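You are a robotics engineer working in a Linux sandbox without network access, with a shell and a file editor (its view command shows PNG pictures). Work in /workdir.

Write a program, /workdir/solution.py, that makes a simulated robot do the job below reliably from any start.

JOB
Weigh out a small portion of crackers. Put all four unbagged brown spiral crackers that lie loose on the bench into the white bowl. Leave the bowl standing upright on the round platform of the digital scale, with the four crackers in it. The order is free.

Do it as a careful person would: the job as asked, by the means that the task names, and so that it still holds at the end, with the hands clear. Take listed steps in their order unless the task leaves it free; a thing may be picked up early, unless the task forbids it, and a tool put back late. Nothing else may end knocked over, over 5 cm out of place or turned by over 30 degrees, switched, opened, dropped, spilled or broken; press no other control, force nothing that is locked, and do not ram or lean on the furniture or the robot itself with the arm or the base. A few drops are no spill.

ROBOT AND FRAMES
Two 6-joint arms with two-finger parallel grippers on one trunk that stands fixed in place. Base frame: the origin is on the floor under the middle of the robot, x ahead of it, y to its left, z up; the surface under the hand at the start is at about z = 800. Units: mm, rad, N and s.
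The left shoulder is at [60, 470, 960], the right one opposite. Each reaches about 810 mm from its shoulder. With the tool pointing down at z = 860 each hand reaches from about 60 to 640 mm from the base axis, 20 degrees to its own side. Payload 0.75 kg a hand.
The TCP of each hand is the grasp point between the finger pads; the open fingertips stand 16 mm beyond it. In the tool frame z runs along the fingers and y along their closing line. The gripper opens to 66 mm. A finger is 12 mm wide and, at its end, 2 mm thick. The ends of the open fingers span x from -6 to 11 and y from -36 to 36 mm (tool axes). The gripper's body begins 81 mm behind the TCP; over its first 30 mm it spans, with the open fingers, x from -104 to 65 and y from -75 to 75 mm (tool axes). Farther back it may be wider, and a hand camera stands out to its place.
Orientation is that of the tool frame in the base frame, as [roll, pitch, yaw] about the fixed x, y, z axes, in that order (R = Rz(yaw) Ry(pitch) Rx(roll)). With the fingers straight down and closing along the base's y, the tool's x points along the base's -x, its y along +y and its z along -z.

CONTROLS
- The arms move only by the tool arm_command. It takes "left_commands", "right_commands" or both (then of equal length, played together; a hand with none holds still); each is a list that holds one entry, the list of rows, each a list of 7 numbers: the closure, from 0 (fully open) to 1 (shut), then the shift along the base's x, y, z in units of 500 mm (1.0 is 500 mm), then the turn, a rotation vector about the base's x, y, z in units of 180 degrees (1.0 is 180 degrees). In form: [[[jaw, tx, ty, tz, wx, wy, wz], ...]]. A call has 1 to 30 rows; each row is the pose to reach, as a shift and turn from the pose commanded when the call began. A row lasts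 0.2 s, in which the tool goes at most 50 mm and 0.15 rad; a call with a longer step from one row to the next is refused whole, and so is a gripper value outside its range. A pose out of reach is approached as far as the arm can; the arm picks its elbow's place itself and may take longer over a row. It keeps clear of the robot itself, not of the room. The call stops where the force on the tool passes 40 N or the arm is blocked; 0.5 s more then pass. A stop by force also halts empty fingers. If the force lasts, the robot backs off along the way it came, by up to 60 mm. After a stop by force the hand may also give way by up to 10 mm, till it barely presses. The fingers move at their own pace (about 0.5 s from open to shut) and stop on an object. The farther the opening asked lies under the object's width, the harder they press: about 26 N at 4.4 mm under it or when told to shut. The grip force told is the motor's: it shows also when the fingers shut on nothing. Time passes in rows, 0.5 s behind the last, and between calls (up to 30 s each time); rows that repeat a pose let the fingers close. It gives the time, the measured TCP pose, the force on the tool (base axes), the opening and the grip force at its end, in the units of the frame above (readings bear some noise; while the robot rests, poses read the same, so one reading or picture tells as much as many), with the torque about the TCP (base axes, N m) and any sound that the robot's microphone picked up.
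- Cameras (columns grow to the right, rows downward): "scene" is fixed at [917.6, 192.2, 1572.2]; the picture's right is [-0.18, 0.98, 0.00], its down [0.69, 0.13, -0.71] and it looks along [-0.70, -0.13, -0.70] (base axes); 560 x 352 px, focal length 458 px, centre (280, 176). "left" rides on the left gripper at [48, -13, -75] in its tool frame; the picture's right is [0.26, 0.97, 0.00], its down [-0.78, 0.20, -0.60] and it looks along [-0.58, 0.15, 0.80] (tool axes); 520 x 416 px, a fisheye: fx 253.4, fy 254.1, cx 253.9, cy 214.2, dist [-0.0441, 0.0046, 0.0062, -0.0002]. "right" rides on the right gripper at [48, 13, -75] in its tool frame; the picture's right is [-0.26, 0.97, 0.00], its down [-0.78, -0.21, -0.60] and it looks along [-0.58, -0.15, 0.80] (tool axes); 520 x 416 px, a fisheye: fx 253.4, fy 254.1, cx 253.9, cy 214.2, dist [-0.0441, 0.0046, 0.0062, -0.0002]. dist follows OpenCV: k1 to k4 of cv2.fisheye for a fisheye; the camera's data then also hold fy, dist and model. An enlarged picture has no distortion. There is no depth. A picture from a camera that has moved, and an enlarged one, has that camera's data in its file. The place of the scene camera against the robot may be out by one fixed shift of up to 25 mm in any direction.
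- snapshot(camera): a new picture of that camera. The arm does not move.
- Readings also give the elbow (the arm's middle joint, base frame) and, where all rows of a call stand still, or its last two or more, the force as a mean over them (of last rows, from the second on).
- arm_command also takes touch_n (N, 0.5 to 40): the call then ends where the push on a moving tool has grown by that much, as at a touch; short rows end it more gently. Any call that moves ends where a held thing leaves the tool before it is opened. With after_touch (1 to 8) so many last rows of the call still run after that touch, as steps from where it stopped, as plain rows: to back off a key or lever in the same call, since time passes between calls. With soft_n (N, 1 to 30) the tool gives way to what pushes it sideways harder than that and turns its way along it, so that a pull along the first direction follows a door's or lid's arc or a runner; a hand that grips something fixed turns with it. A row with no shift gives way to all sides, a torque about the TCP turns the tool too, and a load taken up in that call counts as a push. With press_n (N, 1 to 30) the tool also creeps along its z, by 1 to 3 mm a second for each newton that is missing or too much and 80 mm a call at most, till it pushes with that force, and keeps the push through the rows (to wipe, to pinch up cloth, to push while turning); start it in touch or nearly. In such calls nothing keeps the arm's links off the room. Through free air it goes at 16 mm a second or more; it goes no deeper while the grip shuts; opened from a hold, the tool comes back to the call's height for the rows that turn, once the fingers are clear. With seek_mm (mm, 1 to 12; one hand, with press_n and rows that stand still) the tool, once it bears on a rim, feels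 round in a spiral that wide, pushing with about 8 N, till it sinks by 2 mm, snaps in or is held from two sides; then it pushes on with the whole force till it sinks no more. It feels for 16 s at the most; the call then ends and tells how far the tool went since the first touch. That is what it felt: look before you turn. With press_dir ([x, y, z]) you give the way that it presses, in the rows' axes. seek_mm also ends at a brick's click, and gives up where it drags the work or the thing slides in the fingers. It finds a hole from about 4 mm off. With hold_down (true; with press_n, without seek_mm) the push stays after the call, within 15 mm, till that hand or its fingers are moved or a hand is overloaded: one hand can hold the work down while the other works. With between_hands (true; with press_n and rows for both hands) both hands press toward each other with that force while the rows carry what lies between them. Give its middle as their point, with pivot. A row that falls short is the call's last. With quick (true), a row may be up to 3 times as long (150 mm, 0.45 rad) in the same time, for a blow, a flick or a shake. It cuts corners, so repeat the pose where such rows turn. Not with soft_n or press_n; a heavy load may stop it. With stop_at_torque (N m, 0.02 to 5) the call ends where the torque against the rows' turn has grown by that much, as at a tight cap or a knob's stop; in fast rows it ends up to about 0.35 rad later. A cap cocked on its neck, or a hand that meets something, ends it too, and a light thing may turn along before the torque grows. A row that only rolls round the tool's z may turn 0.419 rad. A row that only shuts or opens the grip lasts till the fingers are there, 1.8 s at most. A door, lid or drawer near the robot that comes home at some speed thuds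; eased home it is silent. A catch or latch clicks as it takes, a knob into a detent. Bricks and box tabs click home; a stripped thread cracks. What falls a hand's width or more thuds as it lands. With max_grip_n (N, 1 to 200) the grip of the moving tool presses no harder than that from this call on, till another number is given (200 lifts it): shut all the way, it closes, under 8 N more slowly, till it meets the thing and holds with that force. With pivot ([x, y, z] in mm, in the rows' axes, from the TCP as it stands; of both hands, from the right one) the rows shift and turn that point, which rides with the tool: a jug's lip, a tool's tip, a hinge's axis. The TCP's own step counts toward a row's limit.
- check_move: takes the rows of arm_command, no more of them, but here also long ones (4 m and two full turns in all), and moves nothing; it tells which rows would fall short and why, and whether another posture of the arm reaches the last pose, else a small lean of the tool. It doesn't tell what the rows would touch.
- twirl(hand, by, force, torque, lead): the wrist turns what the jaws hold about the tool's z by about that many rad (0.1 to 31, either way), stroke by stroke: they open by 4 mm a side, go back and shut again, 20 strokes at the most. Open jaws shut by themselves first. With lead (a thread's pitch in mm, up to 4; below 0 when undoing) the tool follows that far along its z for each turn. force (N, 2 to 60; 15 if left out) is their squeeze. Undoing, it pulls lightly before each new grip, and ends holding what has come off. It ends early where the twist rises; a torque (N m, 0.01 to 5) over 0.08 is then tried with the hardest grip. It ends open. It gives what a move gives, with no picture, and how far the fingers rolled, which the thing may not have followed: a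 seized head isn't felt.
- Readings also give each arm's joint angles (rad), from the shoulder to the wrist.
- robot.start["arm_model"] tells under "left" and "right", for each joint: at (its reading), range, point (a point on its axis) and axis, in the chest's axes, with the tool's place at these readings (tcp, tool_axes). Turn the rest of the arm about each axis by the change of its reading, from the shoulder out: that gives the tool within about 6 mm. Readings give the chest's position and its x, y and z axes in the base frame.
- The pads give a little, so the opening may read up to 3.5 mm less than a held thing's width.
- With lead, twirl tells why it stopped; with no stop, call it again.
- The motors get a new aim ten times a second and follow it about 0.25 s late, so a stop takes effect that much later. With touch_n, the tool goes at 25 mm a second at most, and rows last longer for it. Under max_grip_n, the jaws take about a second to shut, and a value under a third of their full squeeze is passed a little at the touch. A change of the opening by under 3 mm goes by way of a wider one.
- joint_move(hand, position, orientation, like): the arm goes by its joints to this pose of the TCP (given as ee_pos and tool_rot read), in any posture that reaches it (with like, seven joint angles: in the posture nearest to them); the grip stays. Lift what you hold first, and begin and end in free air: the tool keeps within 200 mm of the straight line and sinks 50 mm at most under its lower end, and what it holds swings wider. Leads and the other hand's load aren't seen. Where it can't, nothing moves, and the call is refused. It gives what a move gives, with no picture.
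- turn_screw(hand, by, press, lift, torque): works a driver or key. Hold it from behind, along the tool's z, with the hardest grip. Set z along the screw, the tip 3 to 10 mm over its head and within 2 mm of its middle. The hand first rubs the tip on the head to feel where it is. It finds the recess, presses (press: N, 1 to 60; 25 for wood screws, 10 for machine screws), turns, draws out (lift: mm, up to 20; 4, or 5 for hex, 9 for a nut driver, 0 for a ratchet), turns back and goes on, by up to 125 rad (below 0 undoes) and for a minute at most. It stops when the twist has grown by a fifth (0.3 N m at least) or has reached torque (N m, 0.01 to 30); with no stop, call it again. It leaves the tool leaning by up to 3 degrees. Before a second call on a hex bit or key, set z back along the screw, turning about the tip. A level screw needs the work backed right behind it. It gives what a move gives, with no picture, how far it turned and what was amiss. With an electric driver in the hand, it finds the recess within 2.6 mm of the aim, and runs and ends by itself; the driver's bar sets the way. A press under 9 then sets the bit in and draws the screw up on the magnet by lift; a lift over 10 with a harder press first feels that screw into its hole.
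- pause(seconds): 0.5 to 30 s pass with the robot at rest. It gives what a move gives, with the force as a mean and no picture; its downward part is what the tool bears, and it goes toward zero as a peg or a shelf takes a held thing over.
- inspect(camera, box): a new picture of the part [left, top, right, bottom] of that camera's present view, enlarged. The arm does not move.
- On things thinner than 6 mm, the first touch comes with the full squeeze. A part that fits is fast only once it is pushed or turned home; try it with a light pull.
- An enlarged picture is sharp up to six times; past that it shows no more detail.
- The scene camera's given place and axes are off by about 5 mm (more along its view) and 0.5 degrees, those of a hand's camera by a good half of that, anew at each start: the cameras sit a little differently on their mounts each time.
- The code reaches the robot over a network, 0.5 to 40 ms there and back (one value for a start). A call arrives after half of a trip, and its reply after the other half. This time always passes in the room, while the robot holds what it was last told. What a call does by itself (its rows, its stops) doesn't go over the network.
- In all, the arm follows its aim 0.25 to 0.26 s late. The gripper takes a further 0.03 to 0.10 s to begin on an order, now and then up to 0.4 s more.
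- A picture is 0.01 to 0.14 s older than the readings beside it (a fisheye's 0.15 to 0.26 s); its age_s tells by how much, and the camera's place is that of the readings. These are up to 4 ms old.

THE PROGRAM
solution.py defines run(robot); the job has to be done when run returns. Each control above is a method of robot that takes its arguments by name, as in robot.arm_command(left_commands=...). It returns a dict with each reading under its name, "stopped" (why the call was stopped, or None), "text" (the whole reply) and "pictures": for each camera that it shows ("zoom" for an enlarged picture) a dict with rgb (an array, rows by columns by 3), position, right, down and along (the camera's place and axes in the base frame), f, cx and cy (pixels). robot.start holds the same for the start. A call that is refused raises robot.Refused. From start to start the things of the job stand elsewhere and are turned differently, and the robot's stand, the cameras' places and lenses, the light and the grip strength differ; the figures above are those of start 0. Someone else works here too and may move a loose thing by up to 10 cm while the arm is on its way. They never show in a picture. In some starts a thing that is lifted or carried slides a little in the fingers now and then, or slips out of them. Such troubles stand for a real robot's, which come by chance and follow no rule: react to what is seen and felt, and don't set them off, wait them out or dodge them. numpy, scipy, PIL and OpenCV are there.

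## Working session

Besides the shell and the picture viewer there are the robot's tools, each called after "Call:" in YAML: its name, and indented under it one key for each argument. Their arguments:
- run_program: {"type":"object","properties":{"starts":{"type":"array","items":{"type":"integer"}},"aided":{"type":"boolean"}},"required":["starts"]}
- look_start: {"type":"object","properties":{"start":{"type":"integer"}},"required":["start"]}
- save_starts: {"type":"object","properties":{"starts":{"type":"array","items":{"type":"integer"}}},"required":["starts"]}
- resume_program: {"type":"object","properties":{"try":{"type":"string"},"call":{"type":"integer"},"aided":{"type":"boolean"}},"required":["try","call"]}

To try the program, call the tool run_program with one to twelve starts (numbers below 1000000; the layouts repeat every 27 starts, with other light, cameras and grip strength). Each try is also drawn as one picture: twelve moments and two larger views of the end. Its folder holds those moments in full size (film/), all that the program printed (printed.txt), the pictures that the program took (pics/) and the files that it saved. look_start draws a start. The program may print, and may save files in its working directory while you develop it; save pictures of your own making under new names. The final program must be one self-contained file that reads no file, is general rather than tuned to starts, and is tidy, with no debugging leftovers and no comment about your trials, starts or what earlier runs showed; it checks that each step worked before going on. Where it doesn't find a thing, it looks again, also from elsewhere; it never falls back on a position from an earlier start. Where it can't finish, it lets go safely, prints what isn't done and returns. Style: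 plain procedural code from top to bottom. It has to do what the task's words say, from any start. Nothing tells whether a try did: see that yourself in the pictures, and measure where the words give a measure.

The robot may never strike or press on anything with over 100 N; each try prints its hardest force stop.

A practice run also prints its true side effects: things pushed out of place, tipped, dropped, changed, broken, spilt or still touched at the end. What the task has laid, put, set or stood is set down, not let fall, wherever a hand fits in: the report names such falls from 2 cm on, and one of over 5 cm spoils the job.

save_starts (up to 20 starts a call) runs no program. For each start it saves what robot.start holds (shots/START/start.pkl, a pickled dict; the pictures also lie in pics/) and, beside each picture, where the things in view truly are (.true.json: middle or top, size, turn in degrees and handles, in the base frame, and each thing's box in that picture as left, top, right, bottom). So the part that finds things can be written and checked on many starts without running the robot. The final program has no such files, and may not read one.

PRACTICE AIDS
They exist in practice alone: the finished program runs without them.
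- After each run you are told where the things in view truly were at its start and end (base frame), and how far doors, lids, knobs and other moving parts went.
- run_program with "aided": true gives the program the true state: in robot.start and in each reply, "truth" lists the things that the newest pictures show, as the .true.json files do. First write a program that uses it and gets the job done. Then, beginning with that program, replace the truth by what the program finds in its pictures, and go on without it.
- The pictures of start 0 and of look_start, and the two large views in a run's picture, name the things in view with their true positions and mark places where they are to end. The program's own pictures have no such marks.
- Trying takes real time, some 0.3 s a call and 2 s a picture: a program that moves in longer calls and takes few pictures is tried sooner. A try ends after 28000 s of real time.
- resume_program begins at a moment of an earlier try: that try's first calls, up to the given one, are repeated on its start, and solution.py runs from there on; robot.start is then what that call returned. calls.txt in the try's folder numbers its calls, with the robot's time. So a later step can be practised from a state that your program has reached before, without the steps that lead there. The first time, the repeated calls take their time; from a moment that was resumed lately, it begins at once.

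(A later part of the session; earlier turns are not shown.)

Call:
run_program:
  starts: [0,4,15,16,17,18,20,21,23]
  aided: true

```text
start 0: the program ran to its end; ended at 18 s after 18 calls; force stops 0; side effects: none; picture: runs/027_start0/film.png
truly, at the start (base frame, mm): spiral cracker middle [474.0, -95.0, 802.0], turned -157.0 degrees; weighing bowl middle [335.0, 4.0, 828.0], turned 20.0 degrees; spiral cracker middle [287.0, -144.0, 803.0], turned 173.0 degrees; spiral cracker middle [334.0, -285.0, 803.0], turned -28.0 degrees; spiral cracker middle [412.0, 405.0, 803.0], turned -31.0 degrees; round scale platform middle [480.0, 170.0, 831.0], turned -90.0 degrees; power key middle [380.0, 151.0, 826.0], slid to -0.0 (shut 0.0, open 2.0); tare key middle [380.0, 128.0, 826.0], slid to -0.0 (shut 0.0, open 2.0); digital scale middle [450.0, 170.0, 814.0], turned -90.0 degrees; label bowl middle [672.0, 243.0, 822.0], turned -90.0 degrees; snack label middle [676.0, 241.0, 810.0], turned -112.0 degrees; see-through lid middle [563.0, -291.0, 806.0], turned -42.0 degrees
truly, at the end (base frame, mm): spiral cracker middle [474.0, -95.0, 802.0], turned -157.0 degrees; weighing bowl middle [335.0, 4.0, 828.0], turned 20.0 degrees; spiral cracker middle [287.0, -144.0, 803.0], turned 173.0 degrees; spiral cracker middle [334.0, -285.0, 803.0], turned -28.0 degrees; spiral cracker middle [412.0, 405.0, 803.0], turned -31.0 degrees; round scale platform middle [480.0, 170.0, 831.0], turned -90.0 degrees; bucket lid middle [472.0, -472.0, 981.0], turned -90.0 degrees; round flowered jar middle [469.0, -468.0, 886.0], turned 110.0 degrees; power key middle [380.0, 151.0, 826.0], slid to -0.0 (shut 0.0, open 2.0); tare key middle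 [380.0, 128.0, 826.0], slid to -0.0 (shut 0.0, open 2.0); digital scale middle [450.0, 170.0, 814.0], turned -90.0 degrees; see-through lid middle [563.0, -291.0, 806.0], turned -42.0 degrees
truly, parts that move: power key slides from 0 (shut) to 2 (open) mm: -0 at the start, -0 to -0 on the way, -0 at the end; tare key slides from 0 (shut) to 2 (open) mm: -0 at the start, -0 to -0 on the way, -0 at the end; tape roll turns from 0 (shut) to 360 (open) degrees: 0 at the start, 0 to 0 on the way, 0 at the end

start 4: the program ran to its end; ended at 17 s after 18 calls; force stops 0; side effects: none; picture: runs/027_start4/film.png
truly, at the start (base frame, mm): spiral cracker middle [467.0, -99.0, 802.0], turned -127.0 degrees; weighing bowl middle [332.0, -54.0, 828.0], turned 95.0 degrees; spiral cracker middle [314.0, -245.0, 803.0], turned -104.0 degrees; spiral cracker middle [385.0, -175.0, 803.0], turned -173.0 degrees; spiral cracker middle [454.0, 416.0, 803.0], turned 52.0 degrees; round scale platform middle [480.0, 170.0, 831.0], turned -90.0 degrees; tare key middle [380.0, 128.0, 826.0], slid to -0.0 (shut 0.0, open 2.0); power key middle [380.0, 151.0, 826.0], slid to -0.0 (shut 0.0, open 2.0); bucket lid middle [472.0, -472.0, 981.0], turned -90.0 degrees; see-through lid middle [563.0, -291.0, 806.0], turned -42.0 degrees; digital scale middle [450.0, 170.0, 814.0], turned -90.0 degrees; round flowered jar middle [469.0, -468.0, 886.0], turned 110.0 degrees; zip bag bundle middle [697.0, -109.0, 806.0], turned -91.0 degrees; zip bag middle [713.0, -111.0, 813.0]; zip bag middle [719.0, -112.0, 813.0]; zip bag middle [722.0, -106.0, 812.0]
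truly, at the end (base frame, mm): spiral cracker middle [467.0, -99.0, 802.0], turned -127.0 degrees; weighing bowl middle [332.0, -54.0, 828.0], turned 95.0 degrees; spiral cracker middle [314.0, -245.0, 803.0], turned -104.0 degrees; spiral cracker middle [385.0, -175.0, 803.0], turned -173.0 degrees; spiral cracker middle [454.0, 416.0, 803.0], turned 52.0 degrees; round scale platform middle [480.0, 170.0, 831.0], turned -90.0 degrees; bucket lid middle [472.0, -472.0, 981.0], turned -90.0 degrees; round flowered jar middle [469.0, -468.0, 886.0], turned 110.0 degrees; power key middle [380.0, 151.0, 826.0], slid to -0.0 (shut 0.0, open 2.0); tare key middle [380.0, 128.0, 826.0], slid to -0.0 (shut 0.0, open 2.0); digital scale middle [450.0, 170.0, 814.0], turned -90.0 degrees; see-through lid middle [563.0, -291.0, 806.0], turned -42.0 degrees
truly, parts that move: tare key slides from 0 (shut) to 2 (open) mm: -0 at the start, -0 to -0 on the way, -0 at the end; power key slides from 0 (shut) to 2 (open) mm: -0 at the start, -0 to -0 on the way, -0 at the end; tape roll turns from 0 (shut) to 360 (open) degrees: 0 at the start, 0 to 0 on the way, 0 at the end

start 15: the program ran to its end; ended at 17 s after 18 calls; force stops 0; side effects: none; picture: runs/027_start15/film.png
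truly, at the start (base frame, mm): spiral cracker middle [472.0, -174.0, 802.0], turned -64.0 degrees; weighing bowl middle [362.0, -30.0, 828.0], turned 88.0 degrees; spiral cracker middle [294.0, -157.0, 803.0], turned -14.0 degrees; spiral cracker middle [389.0, -284.0, 803.0], turned -28.0 degrees; spiral cracker middle [409.0, 382.0, 803.0], turned 179.0 degrees; round scale platform middle [480.0, 120.0, 831.0], turned -90.0 degrees; power key middle [380.0, 101.0, 826.0], slid to -0.0 (shut 0.0, open 2.0); tare key middle [380.0, 78.0, 826.0], slid to -0.0 (shut 0.0, open 2.0); digital scale middle [450.0, 120.0, 814.0], turned -90.0 degrees; label bowl middle [672.0, 193.0, 822.0], turned -90.0 degrees; snack label middle [665.0, 197.0, 809.0], turned -80.0 degrees; label backing middle [665.0, 197.0, 809.0], turned -80.0 degrees; label backing middle [664.0, 199.0, 808.0], turned -30.0 degrees; snack label middle [676.0, 191.0, 810.0], turned -112.0 degrees; label backing middle [676.0, 191.0, 810.0], turned -112.0 degrees; tape dispenser middle [723.0, 94.0, 822.0], turned -86.0 degrees
truly, at the end (base frame, mm): spiral cracker middle [472.0, -174.0, 802.0], turned -64.0 degrees; weighing bowl middle [362.0, -30.0, 828.0], turned 88.0 degrees; spiral cracker middle [294.0, -157.0, 803.0], turned -14.0 degrees; spiral cracker middle [389.0, -284.0, 803.0], turned -28.0 degrees; spiral cracker middle [409.0, 382.0, 803.0], turned 179.0 degrees; round scale platform middle [480.0, 120.0, 831.0], turned -90.0 degrees; bucket lid middle [472.0, -522.0, 981.0], turned -90.0 degrees; round flowered jar middle [469.0, -518.0, 886.0], turned 110.0 degrees; see-through lid middle [563.0, -341.0, 806.0], turned -42.0 degrees; power key middle [380.0, 101.0, 826.0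], slid to -0.0 (shut 0.0, open 2.0); tare key middle [380.0, 78.0, 826.0], slid to -0.0 (shut 0.0, open 2.0); digital scale middle [450.0, 120.0, 814.0], turned -90.0 degrees
truly, parts that move: power key slides from 0 (shut) to 2 (open) mm: -0 at the start, -0 to -0 on the way, -0 at the end; tare key slides from 0 (shut) to 2 (open) mm: -0 at the start, -0 to -0 on the way, -0 at the end

start 16: the program ran to its end; ended at 18 s after 19 calls; force stops 0; side effects: none; picture: runs/027_start16/film.png
truly, at the start (base frame, mm): spiral cracker middle [483.0, -173.0, 802.0], turned 21.0 degrees; weighing bowl middle [336.0, -63.0, 828.0], turned -82.0 degrees; spiral cracker middle [324.0, -201.0, 803.0], turned 19.0 degrees; spiral cracker middle [305.0, -315.0, 803.0], turned 109.0 degrees; spiral cracker middle [379.0, 331.0, 803.0], turned 67.0 degrees; round scale platform middle [480.0, 120.0, 831.0], turned -90.0 degrees; power key middle [380.0, 101.0, 826.0], slid to -0.0 (shut 0.0, open 2.0); tare key middle [380.0, 78.0, 826.0], slid to -0.0 (shut 0.0, open 2.0); digital scale middle [450.0, 120.0, 814.0], turned -90.0 degrees; see-through lid middle [563.0, -341.0, 806.0], turned -42.0 degrees; bucket lid middle [472.0, -522.0, 981.0], turned -90.0 degrees; snack label middle [665.0, 197.0, 809.0], turned -80.0 degrees; label bowl middle [672.0, 193.0, 822.0], turned -90.0 degrees; snack label middle [676.0, 191.0, 810.0], turned -112.0 degrees; round flowered jar middle [469.0, -518.0, 886.0], turned 110.0 degrees
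truly, at the end (base frame, mm): spiral cracker middle [483.0, -173.0, 802.0], turned 21.0 degrees; weighing bowl middle [336.0, -63.0, 828.0], turned -82.0 degrees; spiral cracker middle [324.0, -201.0, 803.0], turned 19.0 degrees; spiral cracker middle [305.0, -315.0, 803.0], turned 109.0 degrees; spiral cracker middle [379.0, 331.0, 803.0], turned 67.0 degrees; round scale platform middle [480.0, 120.0, 831.0], turned -90.0 degrees; bucket lid middle [472.0, -522.0, 981.0], turned -90.0 degrees; round flowered jar middle [469.0, -518.0, 886.0], turned 110.0 degrees; see-through lid middle [563.0, -341.0, 806.0], turned -42.0 degrees; power key middle [380.0, 101.0, 826.0], slid to -0.0 (shut 0.0, open 2.0); tare key middle [380.0, 78.0, 826.0], slid to -0.0 (shut 0.0, open 2.0); digital scale middle [450.0, 120.0, 814.0], turned -90.0 degrees
truly, parts that move: power key slides from 0 (shut) to 2 (open) mm: -0 at the start, -0 to -0 on the way, -0 at the end; tare key slides from 0 (shut) to 2 (open) mm: -0 at the start, -0 to -0 on the way, -0 at the end

start 17: the program ran to its end; ended at 18 s after 19 calls; force stops 0; side effects: none; picture: runs/027_start17/film.png
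truly, at the start (base frame, mm): spiral cracker middle [485.0, -103.0, 802.0], turned -175.0 degrees; weighing bowl middle [304.0, -36.0, 828.0], turned 3.0 degrees; spiral cracker middle [373.0, -175.0, 803.0], turned -131.0 degrees; spiral cracker middle [289.0, -304.0, 803.0], turned 177.0 degrees; spiral cracker middle [311.0, 285.0, 803.0], turned 56.0 degrees; round scale platform middle [480.0, 120.0, 831.0], turned -90.0 degrees; power key middle [380.0, 101.0, 826.0], slid to -0.0 (shut 0.0, open 2.0); tare key middle [380.0, 78.0, 826.0], slid to -0.0 (shut 0.0, open 2.0); digital scale middle [450.0, 120.0, 814.0], turned -90.0 degrees; see-through lid middle [563.0, -341.0, 806.0], turned -42.0 degrees; bucket lid middle [472.0, -522.0, 981.0], turned -90.0 degrees; label bowl middle [673.0, 193.0, 822.0], turned -90.0 degrees; snack label middle [677.0, 191.0, 810.0], turned -112.0 degrees; round flowered jar middle [469.0, -518.0, 886.0], turned 110.0 degrees; zip bag bundle middle [697.0, -159.0, 806.0], turned -91.0 degrees; tape dispenser middle [723.0, 94.0, 822.0], turned -86.0 degrees
truly, at the end (base frame, mm): spiral cracker middle [485.0, -103.0, 802.0], turned -175.0 degrees; weighing bowl middle [304.0, -36.0, 828.0], turned 3.0 degrees; spiral cracker middle [373.0, -175.0, 803.0], turned -131.0 degrees; spiral cracker middle [289.0, -304.0, 803.0], turned 177.0 degrees; spiral cracker middle [311.0, 285.0, 803.0], turned 56.0 degrees; round scale platform middle [480.0, 120.0, 831.0], turned -90.0 degrees; bucket lid middle [472.0, -522.0, 981.0], turned -90.0 degrees; round flowered jar middle [469.0, -518.0, 886.0], turned 110.0 degrees; see-through lid middle [563.0, -341.0, 806.0], turned -42.0 degrees; power key middle [380.0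, 101.0, 826.0], slid to -0.0 (shut 0.0, open 2.0); tare key middle [380.0, 78.0, 826.0], slid to -0.0 (shut 0.0, open 2.0); digital scale middle [450.0, 120.0, 814.0], turned -90.0 degrees
truly, parts that move: power key slides from 0 (shut) to 2 (open) mm: -0 at the start, -0 to -0 on the way, -0 at the end; tare key slides from 0 (shut) to 2 (open) mm: -0 at the start, -0 to -0 on the way, -0 at the end; tape roll turns from 0 (shut) to 360 (open) degrees: 0 at the start, 0 to 0 on the way, 0 at the end

start 18: the program ran to its end; ended at 18 s after 18 calls; force stops 0; side effects: none; picture: runs/027_start18/film.png
truly, at the start (base frame, mm): spiral cracker middle [540.0, -178.0, 802.0], turned 154.0 degrees; weighing bowl middle [419.0, -44.0, 828.0], turned 113.0 degrees; spiral cracker middle [438.0, -240.0, 803.0], turned 82.0 degrees; spiral cracker middle [337.0, -289.0, 803.0], turned -153.0 degrees; spiral cracker middle [460.0, 269.0, 803.0], turned -154.0 degrees; round scale platform middle [530.0, 120.0, 831.0], turned -90.0 degrees; power key middle [430.0, 101.0, 826.0], slid to -0.0 (shut 0.0, open 2.0); tare key middle [430.0, 78.0, 826.0], slid to -0.0 (shut 0.0, open 2.0); digital scale middle [500.0, 120.0, 814.0], turned -90.0 degrees; bucket lid middle [522.0, -522.0, 981.0], turned -90.0 degrees; see-through lid middle [613.0, -341.0, 806.0], turned -42.0 degrees
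truly, at the end (base frame, mm): spiral cracker middle [540.0, -178.0, 802.0], turned 154.0 degrees; weighing bowl middle [419.0, -44.0, 828.0], turned 113.0 degrees; spiral cracker middle [438.0, -240.0, 803.0], turned 82.0 degrees; spiral cracker middle [337.0, -289.0, 803.0], turned -153.0 degrees; spiral cracker middle [460.0, 269.0, 803.0], turned -154.0 degrees; round scale platform middle [530.0, 120.0, 831.0], turned -90.0 degrees; bucket lid middle [522.0, -522.0, 981.0], turned -90.0 degrees; round flowered jar middle [519.0, -518.0, 886.0], turned 110.0 degrees; power key middle [430.0, 101.0, 826.0], slid to -0.0 (shut 0.0, open 2.0)
truly, parts that move: power key slides from 0 (shut) to 2 (open) mm: -0 at the start, -0 to -0 on the way, -0 at the end; tare key slides from 0 (shut) to 2 (open) mm: -0 at the start, -0 to -0 on the way, -0 at the end

start 20: the program ran to its end; ended at 19 s after 19 calls; force stops 0; side effects: none; picture: runs/027_start20/film.png
truly, at the start (base frame, mm): spiral cracker middle [417.0, -175.0, 802.0], turned 8.0 degrees; weighing bowl middle [346.0, -34.0, 828.0], turned 96.0 degrees; spiral cracker middle [282.0, -207.0, 803.0], turned -69.0 degrees; spiral cracker middle [327.0, -299.0, 803.0], turned 49.0 degrees; spiral cracker middle [371.0, 341.0, 803.0], turned 107.0 degrees; round scale platform middle [430.0, 120.0, 831.0], turned -90.0 degrees; tare key middle [330.0, 78.0, 826.0], slid to -0.0 (shut 0.0, open 2.0); power key middle [330.0, 101.0, 826.0], slid to -0.0 (shut 0.0, open 2.0); digital scale middle [400.0, 120.0, 814.0], turned -90.0 degrees; see-through lid middle [513.0, -341.0, 806.0], turned -42.0 degrees; bucket lid middle [422.0, -522.0, 981.0], turned -90.0 degrees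; cracker crumb middle [595.0, -276.0, 803.0], turned -90.0 degrees; round flowered jar middle [419.0, -518.0, 886.0], turned 110.0 degrees; zip bag bundle middle [647.0, -159.0, 806.0], turned -91.0 degrees; label bowl middle [623.0, 193.0, 822.0], turned -90.0 degrees; snack label middle [616.0, 197.0, 809.0], turned -80.0 degrees
truly, at the end (base frame, mm): spiral cracker middle [417.0, -175.0, 802.0], turned 8.0 degrees; weighing bowl middle [346.0, -34.0, 828.0], turned 96.0 degrees; spiral cracker middle [282.0, -207.0, 803.0], turned -69.0 degrees; spiral cracker middle [327.0, -299.0, 803.0], turned 49.0 degrees; spiral cracker middle [371.0, 341.0, 803.0], turned 107.0 degrees; round scale platform middle [430.0, 120.0, 831.0], turned -90.0 degrees; bucket lid middle [422.0, -522.0, 981.0], turned -90.0 degrees; round flowered jar middle [419.0, -518.0, 886.0], turned 110.0 degrees; see-through lid middle [513.0, -341.0, 806.0], turned -42.0 degrees; cheese stick bag middle [552.0, 384.0, 813.0], turned 132.0 degrees; power key middle [330.0, 101.0, 826.0], slid to -0.0 (shut 0.0, open 2.0); digital scale middle [400.0, 120.0, 814.0], turned -90.0 degrees; tare key middle [330.0, 78.0, 826.0], slid to -0.0 (shut 0.0, open 2.0)
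truly, parts that move: tare key slides from 0 (shut) to 2 (open) mm: -0 at the start, -0 to -0 on the way, -0 at the end; power key slides from 0 (shut) to 2 (open) mm: -0 at the start, -0 to -0 on the way, -0 at the end

start 21: the program ran to its end; ended at 18 s after 19 calls; force stops 0; side effects: none; picture: runs/027_start21/film.png
truly, at the start (base frame, mm): spiral cracker middle [375.0, -257.0, 802.0], turned 107.0 degrees; weighing bowl middle [373.0, -48.0, 828.0], turned 2.0 degrees; spiral cracker middle [376.0, -157.0, 803.0], turned -163.0 degrees; spiral cracker middle [278.0, -251.0, 803.0], turned 73.0 degrees; spiral cracker middle [458.0, 396.0, 803.0], turned -74.0 degrees; round scale platform middle [480.0, 120.0, 831.0], turned -90.0 degrees; tare key middle [380.0, 78.0, 826.0], slid to -0.0 (shut 0.0, open 2.0); power key middle [380.0, 101.0, 826.0], slid to -0.0 (shut 0.0, open 2.0); digital scale middle [450.0, 120.0, 814.0], turned -90.0 degrees; see-through lid middle [563.0, -341.0, 806.0], turned -42.0 degrees; bucket lid middle [472.0, -522.0, 981.0], turned -90.0 degrees; round flowered jar middle [469.0, -518.0, 886.0], turned 110.0 degrees; cracker crumb middle [645.0, -276.0, 803.0], turned -90.0 degrees; zip bag bundle middle [697.0, -159.0, 806.0], turned -91.0 degrees; label bowl middle [673.0, 193.0, 822.0], turned -90.0 degrees; snack label middle [677.0, 191.0, 810.0], turned -112.0 degrees
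truly, at the end (base frame, mm): spiral cracker middle [375.0, -257.0, 802.0], turned 107.0 degrees; weighing bowl middle [373.0, -48.0, 828.0], turned 2.0 degrees; spiral cracker middle [376.0, -157.0, 803.0], turned -163.0 degrees; spiral cracker middle [278.0, -251.0, 803.0], turned 73.0 degrees; spiral cracker middle [458.0, 396.0, 803.0], turned -74.0 degrees; round scale platform middle [480.0, 120.0, 831.0], turned -90.0 degrees; bucket lid middle [472.0, -522.0, 981.0], turned -90.0 degrees; round flowered jar middle [469.0, -518.0, 886.0], turned 110.0 degrees; see-through lid middle [563.0, -341.0, 806.0], turned -42.0 degrees; power key middle [380.0, 101.0, 826.0], slid to -0.0 (shut 0.0, open 2.0); tare key middle [380.0, 78.0, 826.0], slid to -0.0 (shut 0.0, open 2.0); digital scale middle [450.0, 120.0, 814.0], turned -90.0 degrees
truly, parts that move: tare key slides from 0 (shut) to 2 (open) mm: -0 at the start, -0 to -0 on the way, -0 at the end; power key slides from 0 (shut) to 2 (open) mm: -0 at the start, -0 to -0 on the way, -0 at the end

start 23: the program ran to its end; ended at 17 s after 18 calls; force stops 0; side effects: none; picture: runs/027_start23/film.png
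truly, at the start (base frame, mm): spiral cracker middle [443.0, -125.0, 802.0], turned -26.0 degrees; weighing bowl middle [368.0, 14.0, 828.0], turned -172.0 degrees; spiral cracker middle [306.0, -138.0, 803.0], turned 37.0 degrees; spiral cracker middle [281.0, -272.0, 803.0], turned -143.0 degrees; spiral cracker middle [458.0, 450.0, 803.0], turned -81.0 degrees; round scale platform middle [480.0, 170.0, 831.0], turned -90.0 degrees; power key middle [380.0, 151.0, 826.0], slid to -0.0 (shut 0.0, open 2.0); tare key middle [380.0, 128.0, 826.0], slid to -0.0 (shut 0.0, open 2.0); digital scale middle [450.0, 170.0, 814.0], turned -90.0 degrees; see-through lid middle [563.0, -291.0, 806.0], turned -42.0 degrees; bucket lid middle [472.0, -472.0, 981.0], turned -90.0 degrees; round flowered jar middle [469.0, -468.0, 886.0], turned 110.0 degrees; zip bag bundle middle [697.0, -109.0, 806.0], turned -91.0 degrees
truly, at the end (base frame, mm): spiral cracker middle [443.0, -125.0, 802.0], turned -26.0 degrees; weighing bowl middle [368.0, 14.0, 828.0], turned -172.0 degrees; spiral cracker middle [306.0, -138.0, 803.0], turned 37.0 degrees; spiral cracker middle [281.0, -272.0, 803.0], turned -143.0 degrees; spiral cracker middle [458.0, 450.0, 803.0], turned -81.0 degrees; round scale platform middle [480.0, 170.0, 831.0], turned -90.0 degrees; bucket lid middle [472.0, -472.0, 981.0], turned -90.0 degrees; round flowered jar middle [469.0, -468.0, 886.0], turned 110.0 degrees; power key middle [380.0, 151.0, 826.0], slid to -0.0 (shut 0.0, open 2.0); tare key middle [380.0, 128.0, 826.0], slid to -0.0 (shut 0.0, open 2.0); digital scale middle [450.0, 170.0, 814.0], turned -90.0 degrees; see-through lid middle [563.0, -291.0, 806.0], turned -42.0 degrees
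truly, parts that move: power key slides from 0 (shut) to 2 (open) mm: -0 at the start, -0 to -0 on the way, -0 at the end; tare key slides from 0 (shut) to 2 (open) mm: -0 at the start, -0 to -0 on the way, -0 at the end; tape roll turns from 0 (shut) to 360 (open) degrees: 0 at the start, 0 to 0 on the way, 0 at the end
```

```bash
cd /workdir/dev; python3 rep.py 027; grep -h -B1 confirm ../runs/027*/printed.txt | grep ring | awk '{printf "%s ",$3} NR%5==0{print ""}'
```

```text
027_start0 19 
      bowl off [-145. -166.   -3.] 0 slides 0 touch []
     18 Traceback (most recent call last):
     18 ValueError: The truth value of an array with more than one element is ambiguous. Use a.any() or a.all()
     18 CRASH
027_start4 19 
      bowl off [-148. -224.   -3.] 0 slides 0 touch []
     18 Traceback (most recent call last):
     18 ValueError: The truth value of an array with more than one element is ambiguous. Use a.any() or a.all()
     18 CRASH
027_start15 19 
      bowl off [-118. -150.   -3.] 0 slides 0 touch []
     18 Traceback (most recent call last):
     18 ValueError: The truth value of an array with more than one element is ambiguous. Use a.any() or a.all()
     18 CRASH
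027_start16 20 
      bowl off [-144. -183.   -3.] 0 slides 0 touch []
     19 Traceback (most recent call last):
     19 ValueError: The truth value of an array with more than one element is ambiguous. Use a.any() or a.all()
     19 CRASH
027_start17 20 
      bowl off [-176. -156.   -3.] 0 slides 0 touch []
     19 Traceback (most recent call last):
     19 ValueError: The truth value of an array with more than one element is ambiguous. Use a.any() or a.all()
     19 CRASH
027_start18 19 
      bowl off [-111. -164.   -3.] 0 slides 0 touch []
     18 Traceback (most recent call last):
     18 ValueError: The truth value of an array with more than one element is ambiguous. Use a.any() or a.all()
     18 CRASH
027_start20 20 
      bowl off [ -84. -154.   -3.] 0 slides 0 touch []
     19 Traceback (most recent call last):
     19 ValueError: The truth value of an array with more than one element is ambiguous. Use a.any() or a.all()
     19 CRASH
027_start21 20 
      bowl off [-107. -168.   -3.] 0 slides 0 touch []
     19 Traceback (most recent call last):
     19 ValueError: The truth value of an array with more than one element is ambiguous. Use a.any() or a.all()
     19 CRASH
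027_start23 19 
      bowl off [-112. -156.   -3.] 0 slides 0 touch []
     18 Traceback (most recent call last):
     18 ValueError: The truth value of an array with more than one element is ambiguous. Use a.any() or a.all()
     18 CRASH
```

```bash
cd /workdir; tail -20 runs/027_start0/printed.txt; cat dev/p9_dev.py; cat dev/build.sh
```

```text
    note_things(w, pic)
    ~~~~~~~~~~~^^^^^^^^
  File "solution.py", line 1264, in h
    r = f(*a, **k)
  File "solution.py", line 740, in note_things
    locate_scale(w, pic)
    ~~~~~~~~~~~~^^^^^^^^
  File "solution.py", line 715, in locate_scale
    score, platform = find_ring(pic, PLATFORM_RADIUS, PLATFORM_TOP, w["platform"], 135.0, bowl)
                      ~~~~~~~~~^^^^^^^^^^^^^^^^^^^^^^^^^^^^^^^^^^^^^^^^^^^^^^^^^^^^^^^^^^^^^^^^
  File "solution.py", line 1265, in h
    if post: post(r, *a, **k)
             ~~~~^^^^^^^^^^^^
  File "solution.py", line 1274, in <lambda>
    _wrap('find_ring', lambda r, pic, rad, *a, **k: print(f"      ring {rad} {r[0]:.2f} {r[1]}") if (r[0] > .3 or a[-1] == 20) and not pic.get('quiet') else 0)
                                                                                                                  ^^^^^^^^^^^
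ValueError: The truth value of an array with more than one element is ambiguous. Use a.any() or a.all()
CRASH
cpu 4
                                                                                                                                                                                                                                                                                                                                                                                                                                                                                                                                                                                                                                                                                                                                                                                                                                                                                                                                                                                                                                                                                                                                                                                                                                                                                                                                                                                                                                                                                                                                                                                                                                                                                                                                                                                                                                                                                                                                                                                                                                                                                                                                                                                                                                                                                                                                                                            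                                                                                                                                                                                                                                                                                                                                                                                                                                                                                                                                                                                                                                                                                                                                            


# ======== DEV ========
import pickle, time, traceback
np.set_printoptions(suppress=True, linewidth=220, precision=1)
_LOG = []; _W = {}
def _fmt(p): return f"{np.round(p[:3],1)} {np.round(np.degrees(p[3:]),1)}"
class _Rob:
    def __init__(s, r): s._r = r; s.start = r.start; s.Refused = r.Refused; s.n = 0; _LOG.append(('start', {}, r.start))
    def __getattr__(s, k):
        def f(**a):
            s.n += 1
            r = getattr(s._r, k)(**a); _LOG.append((k, a, r))
            if r.get('truth') and k == 'snapshot':
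                t = [(x['name'][:6], [int(v) for v in x['centre']], x['tilt']) for x in r['truth'] if x['name'] in ('spiral cracker', 'weighing bowl')]
                new = [x for x in t if x not in _W.setdefault('t', [])]
                if new: print('      TRUTH', new); _W['t'] += new
            return r
        return f
def _wrap(name, post):
    g = globals(); f = g.get(name)
    if f is None: return
    def h(*a, **k):
        if post is None: print(f"[{a[0]['robot'].n} t={a[0]['read']['time_s']}] {name}", *[np.round(x, 2) if isinstance(x, (np.ndarray, float)) else x for x in a[1:] if not isinstance(x, dict)])
        r = f(*a, **k)
        if post: post(r, *a, **k)
        return r
    g[name] = h
def _send(r, w, hand, poses, **k):
    R = w['read']; print(f"    .{w['robot'].n} {hand[0]} true {_fmt(true_pose(w,hand))} lag {_fmt(read_pose(w,hand)-w['aim'][hand])} F {np.array(R.get(hand+'_mean force',R[hand+'_wrist_force']))} gap {R[hand+'_finger_gap']} {R[hand+'_finger_force']}", *[l for l in R['text'].split('\n') if 'sound' in l or 'heard' in l])
def _look(r, w, hand):
    e = pose_error(w, hand, True); n = len(w['views']) - 1
    print(f"  [{w['robot'].n}] look {hand} err {np.degrees(e[:3])} {e[3:]} links {sum(f[1]==n for f in w['features'])} {sum(f[1]==n for f in w['marks'])}")
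_wrap('send', _send); _wrap('look', _look)
_wrap('find_ring', lambda r, pic, rad, *a, **k: print(f"      ring {rad} {r[0]:.2f} {r[1]}") if (r[0] > .3 or a[-1] == 20) and not pic.get('quiet') else 0)
_wrap('note_things', lambda r, w, pic: print('   things bowl', w['bowl'], 'plat', w['platform'], 'loose', *[c['middle'] for c in w['loose']], [len(c['points']) for c in r]))
_wrap('confirm_bowl', lambda r, w, p: print('   confirm', r, w['bowl']))
_wrap('find_jar', lambda r, p: print('   jar', r))
_wrap('brown_in_bowl', lambda r, *a: print('   brown', r))
_wrap('nearest_cracker', lambda r, c, p, within: print('   cracker', r and (r['middle'], len(r['points']))) if within == 40 else 0)
import sys
def _top(): return not sys._getframe(3).f_code.co_name.startswith(('hand_for', '<genexpr', 'plan_'))
_wrap('plan_grasp', lambda r, *a: print('   grasp', r[1] is not None and _fmt(r[1]), round(r[0], 1), round(r[2])) if _top() else 0)
_wrap('plan_slide', lambda r, *a: print('   slide', r[1] is not None and _fmt(r[1]), round(r[0], 1), r[2]) if _top() else 0)
_wrap('find_bench_edge', lambda r, p: print('   edge', r))
_wrap('touch_down', lambda r, w, h, g: print('   touch', _fmt(r - g)))
_wrap('plan_release', lambda r, *a: print('   release', a[1], *map(_fmt, r[1]), round(r[0], 1)) if _top() else 0)
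_wrap('plan_carry', lambda r, *a: print('   carry', a[1], _fmt(r[1]), _fmt(r[2]), round(r[0], 1)) if _top() else 0)
_wrap('hand_for_cracker', lambda r, w, c: print('   option', c['middle'], w['bowl'], round(r[0], 1), r[1]))
for _n in ('survey', 'fetch_cracker', 'slide_cracker', 'pick_cracker', 'lay_in_bowl', 'take_bowl', 'set_down', 'touch_down', 'let_go', 'recover', 'check_bowl'): _wrap(_n, None)
_run = run
def run(robot):
    t = time.process_time()
    try: _run(_Rob(robot))
    except Exception: traceback.print_exc(file=__import__('sys').stdout); print('CRASH')
    finally: pickle.dump(_LOG, open('log.pkl', 'wb'))
    print('cpu', round(time.process_time() - t)); print(' ' * 3000)
cd /workdir/dev; cat p1_head.py p2_vision.py p3_pose.py p4_motion.py p5_job.py > core.py
if [ "$1" = final ]; then cp core.py ../solution.py; else cat core.py $2 p9_dev.py > ../solution.py; fi
python3 -m py_compile ../solution.py
```

```bash
cd /workdir/dev; cat p1_head.py p4_motion.py
```

```text
"""Puts the four loose spiral crackers into the white bowl and stands the bowl on the scale.

Lengths are in mm and angles in rad, in the base frame. A pose is [x, y, z, lean_x, lean_y, yaw]:
the tool points down, is turned by yaw about the vertical and is then leant by that rotation vector.
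The dict w holds the robot, its latest readings and all that has been seen.
"""
import cv2
import numpy as np
from scipy import ndimage, signal, sparse
from scipy.spatial.transform import Rotation

# The things.
BENCH = 800.0
STOCK_DEPTH = 380.0  # the bagged stock lies farther than this from the bench's near edge
CRACKERS = 4
CRACKER_HEIGHT = 5.0
BOWL_RADIUS, BOWL_HEIGHT, BOWL_FLOOR = 67.5, 57.0, 6.0
BOWL_WALL = ([3, 12, 25, 40, 57], [42, 52, 60, 65, 68])  # heights, outer radii
PINCH_HEIGHT, WALL_SLOPE, RIM_GAP = 35.0, 0.2, 30.0  # how the fingers take the bowl's wall
PLATFORM_RADIUS, PLATFORM_TOP, SCALE_TOP = 58.5, BENCH + 36, BENCH + 29
CENTRED = 18.0  # within this of the platform's middle, the bowl's whole foot is on it
SCALE_KEYS = np.array([[100.0, 19.0], [100.0, 42.0]])  # red, blue; from the platform's middle
JAR_RADIUS, LID_RADIUS, LID_LEVEL = 88.0, 130.0, BENCH + 172

# The robot.
SIDE = {"left": 1, "right": -1}
OTHER = {"left": "right", "right": "left"}
SHOULDER = {hand: np.array([60.0, 470.0 * side, 960.0]) for hand, side in SIDE.items()}
LINK, WRIST, REACH = 303.0, 200.0, 588.0  # at full stretch the joints' friction reads as a blow
TIP, OPEN = 16.0, 66.0
PAD = 4.5  # the middle of a fingertip, along the tool's x
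TIP_CORNER, CORNERS_APART = np.array([8.4, 0, TIP]), 65.5  # the open tips' corners next to the camera
LIGHT_GRIP, FULL_GRIP = 3, 200  # N; with the light grip the fingers also shut slowly
GRASP_LEAN = -0.05  # a cracker's edge is so low that only nearly upright fingers catch it
BESIDE_FINGERS = 1.1  # at this bearing from a hand's yaw its camera sees past the fingers
SLIDING_GAP = 14.0  # both fingertips fit on top of a cracker
DOWN = Rotation.from_euler("xyz", [np.pi, 0, np.pi])
HIGH = BENCH + 265  # at this height the fingers pass over everything
EASY, HARD = 3.0, 12.0  # costs of a step: no better way is looked for below the one, any way above the other
WORK_AREA = ((120, -780), (720, 780))


# ---------------------------------------------------------------- room and reach

def finger_points(gap, side):
    """Points on the edges of one finger, in the tool frame."""
    return np.array([[x, side * (gap / 2 + out), z] for z in np.linspace(TIP, -81, 13)
                     for grown in [min((TIP - z) / 58, 1)]
                     for x in (-3 - 14 * grown, PAD, 11 + 15 * grown) for out in (0, 3 + 22 * grown)])


def wrist_and_elbow(hand, poses):
    wrist = backed(poses, WRIST)[:, :3]
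    span = wrist - SHOULDER[hand]
    length = np.linalg.norm(span, axis=1)
    rise = np.arcsin(span[:, 2] / length) + np.arccos(np.minimum(length / (2 * LINK), 1))
    upper = direction(bearing(hand, wrist)) * np.cos(rise)[:, None] + np.outer(np.sin(rise), [0, 0, 1])
    return wrist, SHOULDER[hand] + LINK * upper


def reachable(hand, poses):
    wrist, elbow = wrist_and_elbow(hand, poses)
    straight = ((wrist - elbow) * (poses[:, :3] - wrist)).sum(1) / (LINK * WRIST)
    return ((np.linalg.norm(wrist - SHOULDER[hand], axis=1) < REACH) & (apart(wrist, SHOULDER[hand]) > 165)
            & (straight < 0.9) & (abs(poses[:, 5] - bearing(hand, wrist)) < 2.3))


def raised(hand, pose, z):
    """The pose lifted to z, and drawn in as far as the arm's length asks."""
    pose = shifted(pose, [0, 0, max(z - pose[2], 0)])
    wrist = backed(pose, WRIST)[:3]
    limit = np.sqrt(REACH ** 2 - (wrist[2] - SHOULDER[hand][2]) ** 2)
    return shifted(pose, -direction(bearing(hand, wrist)) * max(apart(wrist, SHOULDER[hand]) - limit, 0))


def outside(*excesses):
    """Signed distance to a shape, from how far a point lies beyond each of its bounds."""
    excess = np.stack(np.broadcast_arrays(*excesses))
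    return np.linalg.norm(np.maximum(excess, 0), axis=0) + np.minimum(excess.max(0), 0)


def on_scale(w, points):
    """Points in the scale's own axes: from the platform's middle towards the panel, and across."""
    return (points - w["platform"]) @ direction(w["panel"] + np.array([0, np.pi / 2])).T


def beside_scale(w, points):
    local = on_scale(w, points)
    return outside(abs(local[..., 0] - 30) - 85, abs(local[..., 1]) - 52) - 10


def room(w, hand, poses, gap, bowl="solid", crackers=()):
    """For each pose, the least distance from hand and forearm to the things, less a margin for each."""
    body = ([[x, y, -93, 16] for x in (-17, 17) for y in np.linspace(-62, 62, 7)]
            + [[-77, 0, -112, 36], [48, -13 * SIDE[hand], -82, 17]] + [[0, 0, z, 42] for z in (-135, -165, -200)])
    fingers = np.vstack([finger_points(gap, side) for side in (1, -1)])
    local = np.vstack([fingers, np.array(body)[:, :3]])
    wrist, elbow = wrist_and_elbow(hand, poses)
    forearm = wrist[:, None] + np.linspace(0.15, 1, 6)[:, None] * (elbow - wrist)[:, None]
    points = np.einsum("nij,kj->nki", rotation(poses).as_matrix(), local) + poses[:, None, :3]
    points = np.concatenate([points, forearm], 1)
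    radii = np.r_[np.zeros(len(fingers)), np.array(body)[:, 3], np.full(6, 40)]
    z = points[..., 2]
    gaps = [np.full(z.shape, 200.0)]
    if w["jar"] is not None:
        out = apart(points, w["jar"])
        gaps += [outside(out - LID_RADIUS, abs(z - LID_LEVEL - 5) - 20) - 18,
                 outside(out - JAR_RADIUS, z - LID_LEVEL) - 8]
    if w["platform"] is not None:
        gaps += [outside(beside_scale(w, points) - 2, z - SCALE_TOP),
                 outside(apart(points, w["platform"]) - PLATFORM_RADIUS - 2, z - PLATFORM_TOP)]
        gaps += [outside(apart(on_scale(w, points), key) - 16, z - SCALE_TOP - 12) for key in SCALE_KEYS]
    if w["bowl"] is not None and bowl != "held":
        out = apart(points, w["bowl"]) - np.interp(z - w["bowl"][2], *BOWL_WALL)
        gaps.append(outside(out if bowl == "solid" else abs(out + 1.5) - 1.5, z - w["bowl"][2] - BOWL_HEIGHT) - 4)
    gaps += [outside(apart(points, middle) - 27, z - middle[2] - 15) for middle in crackers]
    return (np.min(gaps, axis=0) - radii).min(1)


def pose_costs(w, hand, poses, backs, gap, **things):
    """How cramped each pose and the way to it along the fingers is; infinite where it can't be done."""
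    usable = np.all([reachable(hand, backed(poses, back)) for back in backs], axis=0)
    costs = np.full(len(poses), np.inf)
    if usable.any():
        least = np.min([room(w, hand, backed(poses[usable], back), gap, **things) for back in backs], axis=0)
        costs[usable] = np.where(least > -3, (np.maximum(12 - least, 0) / 4) ** 2, np.inf)
    return costs + 0.3 * (poses[:, 5] - bearing(hand, poses)) ** 2


# ---------------------------------------------------------------- moving

def send(w, hand, poses, **options):
    """Plays poses as rows. Raises RuntimeError if the call is stopped."""
    w["active"], start = hand, w["aim"][hand]
    rows = np.column_stack([np.full(len(poses), 1 - w["gap"][hand] / OPEN), (poses[:, :3] - start[:3]) / 500,
                            (rotation(poses) * rotation(start).inv()).as_rotvec() / np.pi])
    w["read"] = w["robot"].arm_command(**{hand + "_commands": [rows.tolist()]}, **options)
    if w["read"]["stopped"]:
        w["aim"][hand] = read_pose(w, hand)
        raise RuntimeError(w["read"]["stopped"])
    w["aim"][hand] = poses[-1]


def drive(w, hand, changes, stride):
    """Changes the commanded pose, by way of one change or several, easing in and out, by about stride mm a row."""
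    changes = np.vstack([np.zeros(6), changes])
    lengths = np.cumsum([0] + [max(np.linalg.norm(step[:3]) / stride, (np.linalg.norm(step[3:5]) + abs(step[5])) / 0.1)
                               for step in np.diff(changes, axis=0)])
    count = int(np.ceil(max(lengths[-1], 1)))
    share = np.arange(1, count + 1) / count
    share = np.r_[share - 0.4 * np.sin(2 * np.pi * share) / (2 * np.pi), 1]
    poses = w["aim"][hand] + np.column_stack([np.interp(share * lengths[-1], lengths, part) for part in changes.T])
    for first in range(0, len(poses), 20):
        send(w, hand, poses[first:first + 20])


def move(w, hand, goal, stride=32.0):
    """Goes to a pose, to within the joints' lag."""
    drive(w, hand, goal + read_pose(w, hand) - true_pose(w, hand) - w["aim"][hand], stride)


def home_in(w, hand, goal, stride=12.0):
    """Goes by what is still missing, which takes the lag out once the joints keep their direction."""
    drive(w, hand, goal - true_pose(w, hand), stride)


def rise(w, hand, z, stride):
    """Lifts the hand till it truly is at this height."""
    goal = raised(hand, true_pose(w, hand), z)
    for _ in range(4):
        if true_pose(w, hand)[2] < z - 4:
            home_in(w, hand, goal, stride)


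def travel(w, hand, goal, stride=32.0):
    """Goes to a pose by the lowest route that has room."""
    here = true_pose(w, hand)
    routes = [[goal]]
    for z in np.linspace(max(here[2], goal[2]), max(here[2], goal[2], HIGH), 4):
        up, over = raised(hand, here, z), raised(hand, goal, z)
        middle = (up[:3] + over[:3]) / 2
        turning = [raised(hand, np.r_[middle, end[3:]], z) for end in (up, over)]
        routes += [[up, over, goal], [up, *turning, over, goal]]
    gap = w["read"][hand + "_finger_gap"]
    enough = min(room(w, hand, np.array([here, goal]), gap).min() - 1, 15)
    least = [room(w, hand, np.vstack([np.linspace(a, b, 20) for a, b in zip([here] + route, route)]), gap).min()
             for route in routes]
    for pose in routes[np.argmax(np.minimum(least, enough))]:
        if not np.allclose(pose, here, rtol=0, atol=[3, 3, 3, 0.02, 0.02, 0.02]):
            move(w, hand, pose, stride)
            here = pose


def settle(w, hand, pose, **options):
    """Commands a pose close by and rests there; returns the upward force read on the hand."""
    send(w, hand, np.tile(pose, (3, 1)), **options)
    return w["read"].get(hand + "_mean force", w["read"][hand + "_wrist_force"])[2]


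def set_gap(w, hand, gap, grip=FULL_GRIP):
    w["gap"][hand] = min(gap, OPEN)
    settle(w, hand, w["aim"][hand], max_grip_n=grip)
    return w["read"][hand + "_finger_gap"]


def touch_down(w, hand, goal):
    """Sinks on to a pose till the hand stops following; returns the pose at which it is borne."""
    for height in (15, 8):
        home_in(w, hand, shifted(goal, [0, 0, height]), 5.0)
    lags, frictions = [read_pose(w, hand)[2] - w["aim"][hand][2]], []
    while true_pose(w, hand)[2] > goal[2] - 14 and len(lags) < 45:
        force = settle(w, hand, shifted(w["aim"][hand], [0, 0, -1.5]))
        lags.append(read_pose(w, hand)[2] - w["aim"][hand][2])
        friction = max(np.median(frictions), 5.5) if frictions else 8.5
        if lags[-1] - min(lags[-4:]) > 1.2 and force > friction + 3.5:
            return true_pose(w, hand)
        if lags[-1] - lags[-2] < 0.4:
            frictions.append(force)
    raise RuntimeError("the hand met nothing on its way down")


def ease_off(w, hand, wanted):
    """Lets the shoulder take the arm's weight back till the force reads as wanted, without lifting the hand."""
    level, force = read_pose(w, hand)[2], settle(w, hand, w["aim"][hand])
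    for _ in range(6):
        if force > wanted + 1.5 and read_pose(w, hand)[2] < level + 0.4:
            force = settle(w, hand, swung(hand, w["aim"][hand], min(0.0016 * (force - wanted), 0.02)))


def park(w, hand):
    rest = np.array([250, 420 * SIDE[hand], HIGH + 15, 0, 0, -0.2 * SIDE[hand]])
    if np.linalg.norm((true_pose(w, hand) - rest)[:3]) > 40:
        travel(w, hand, rest)
```

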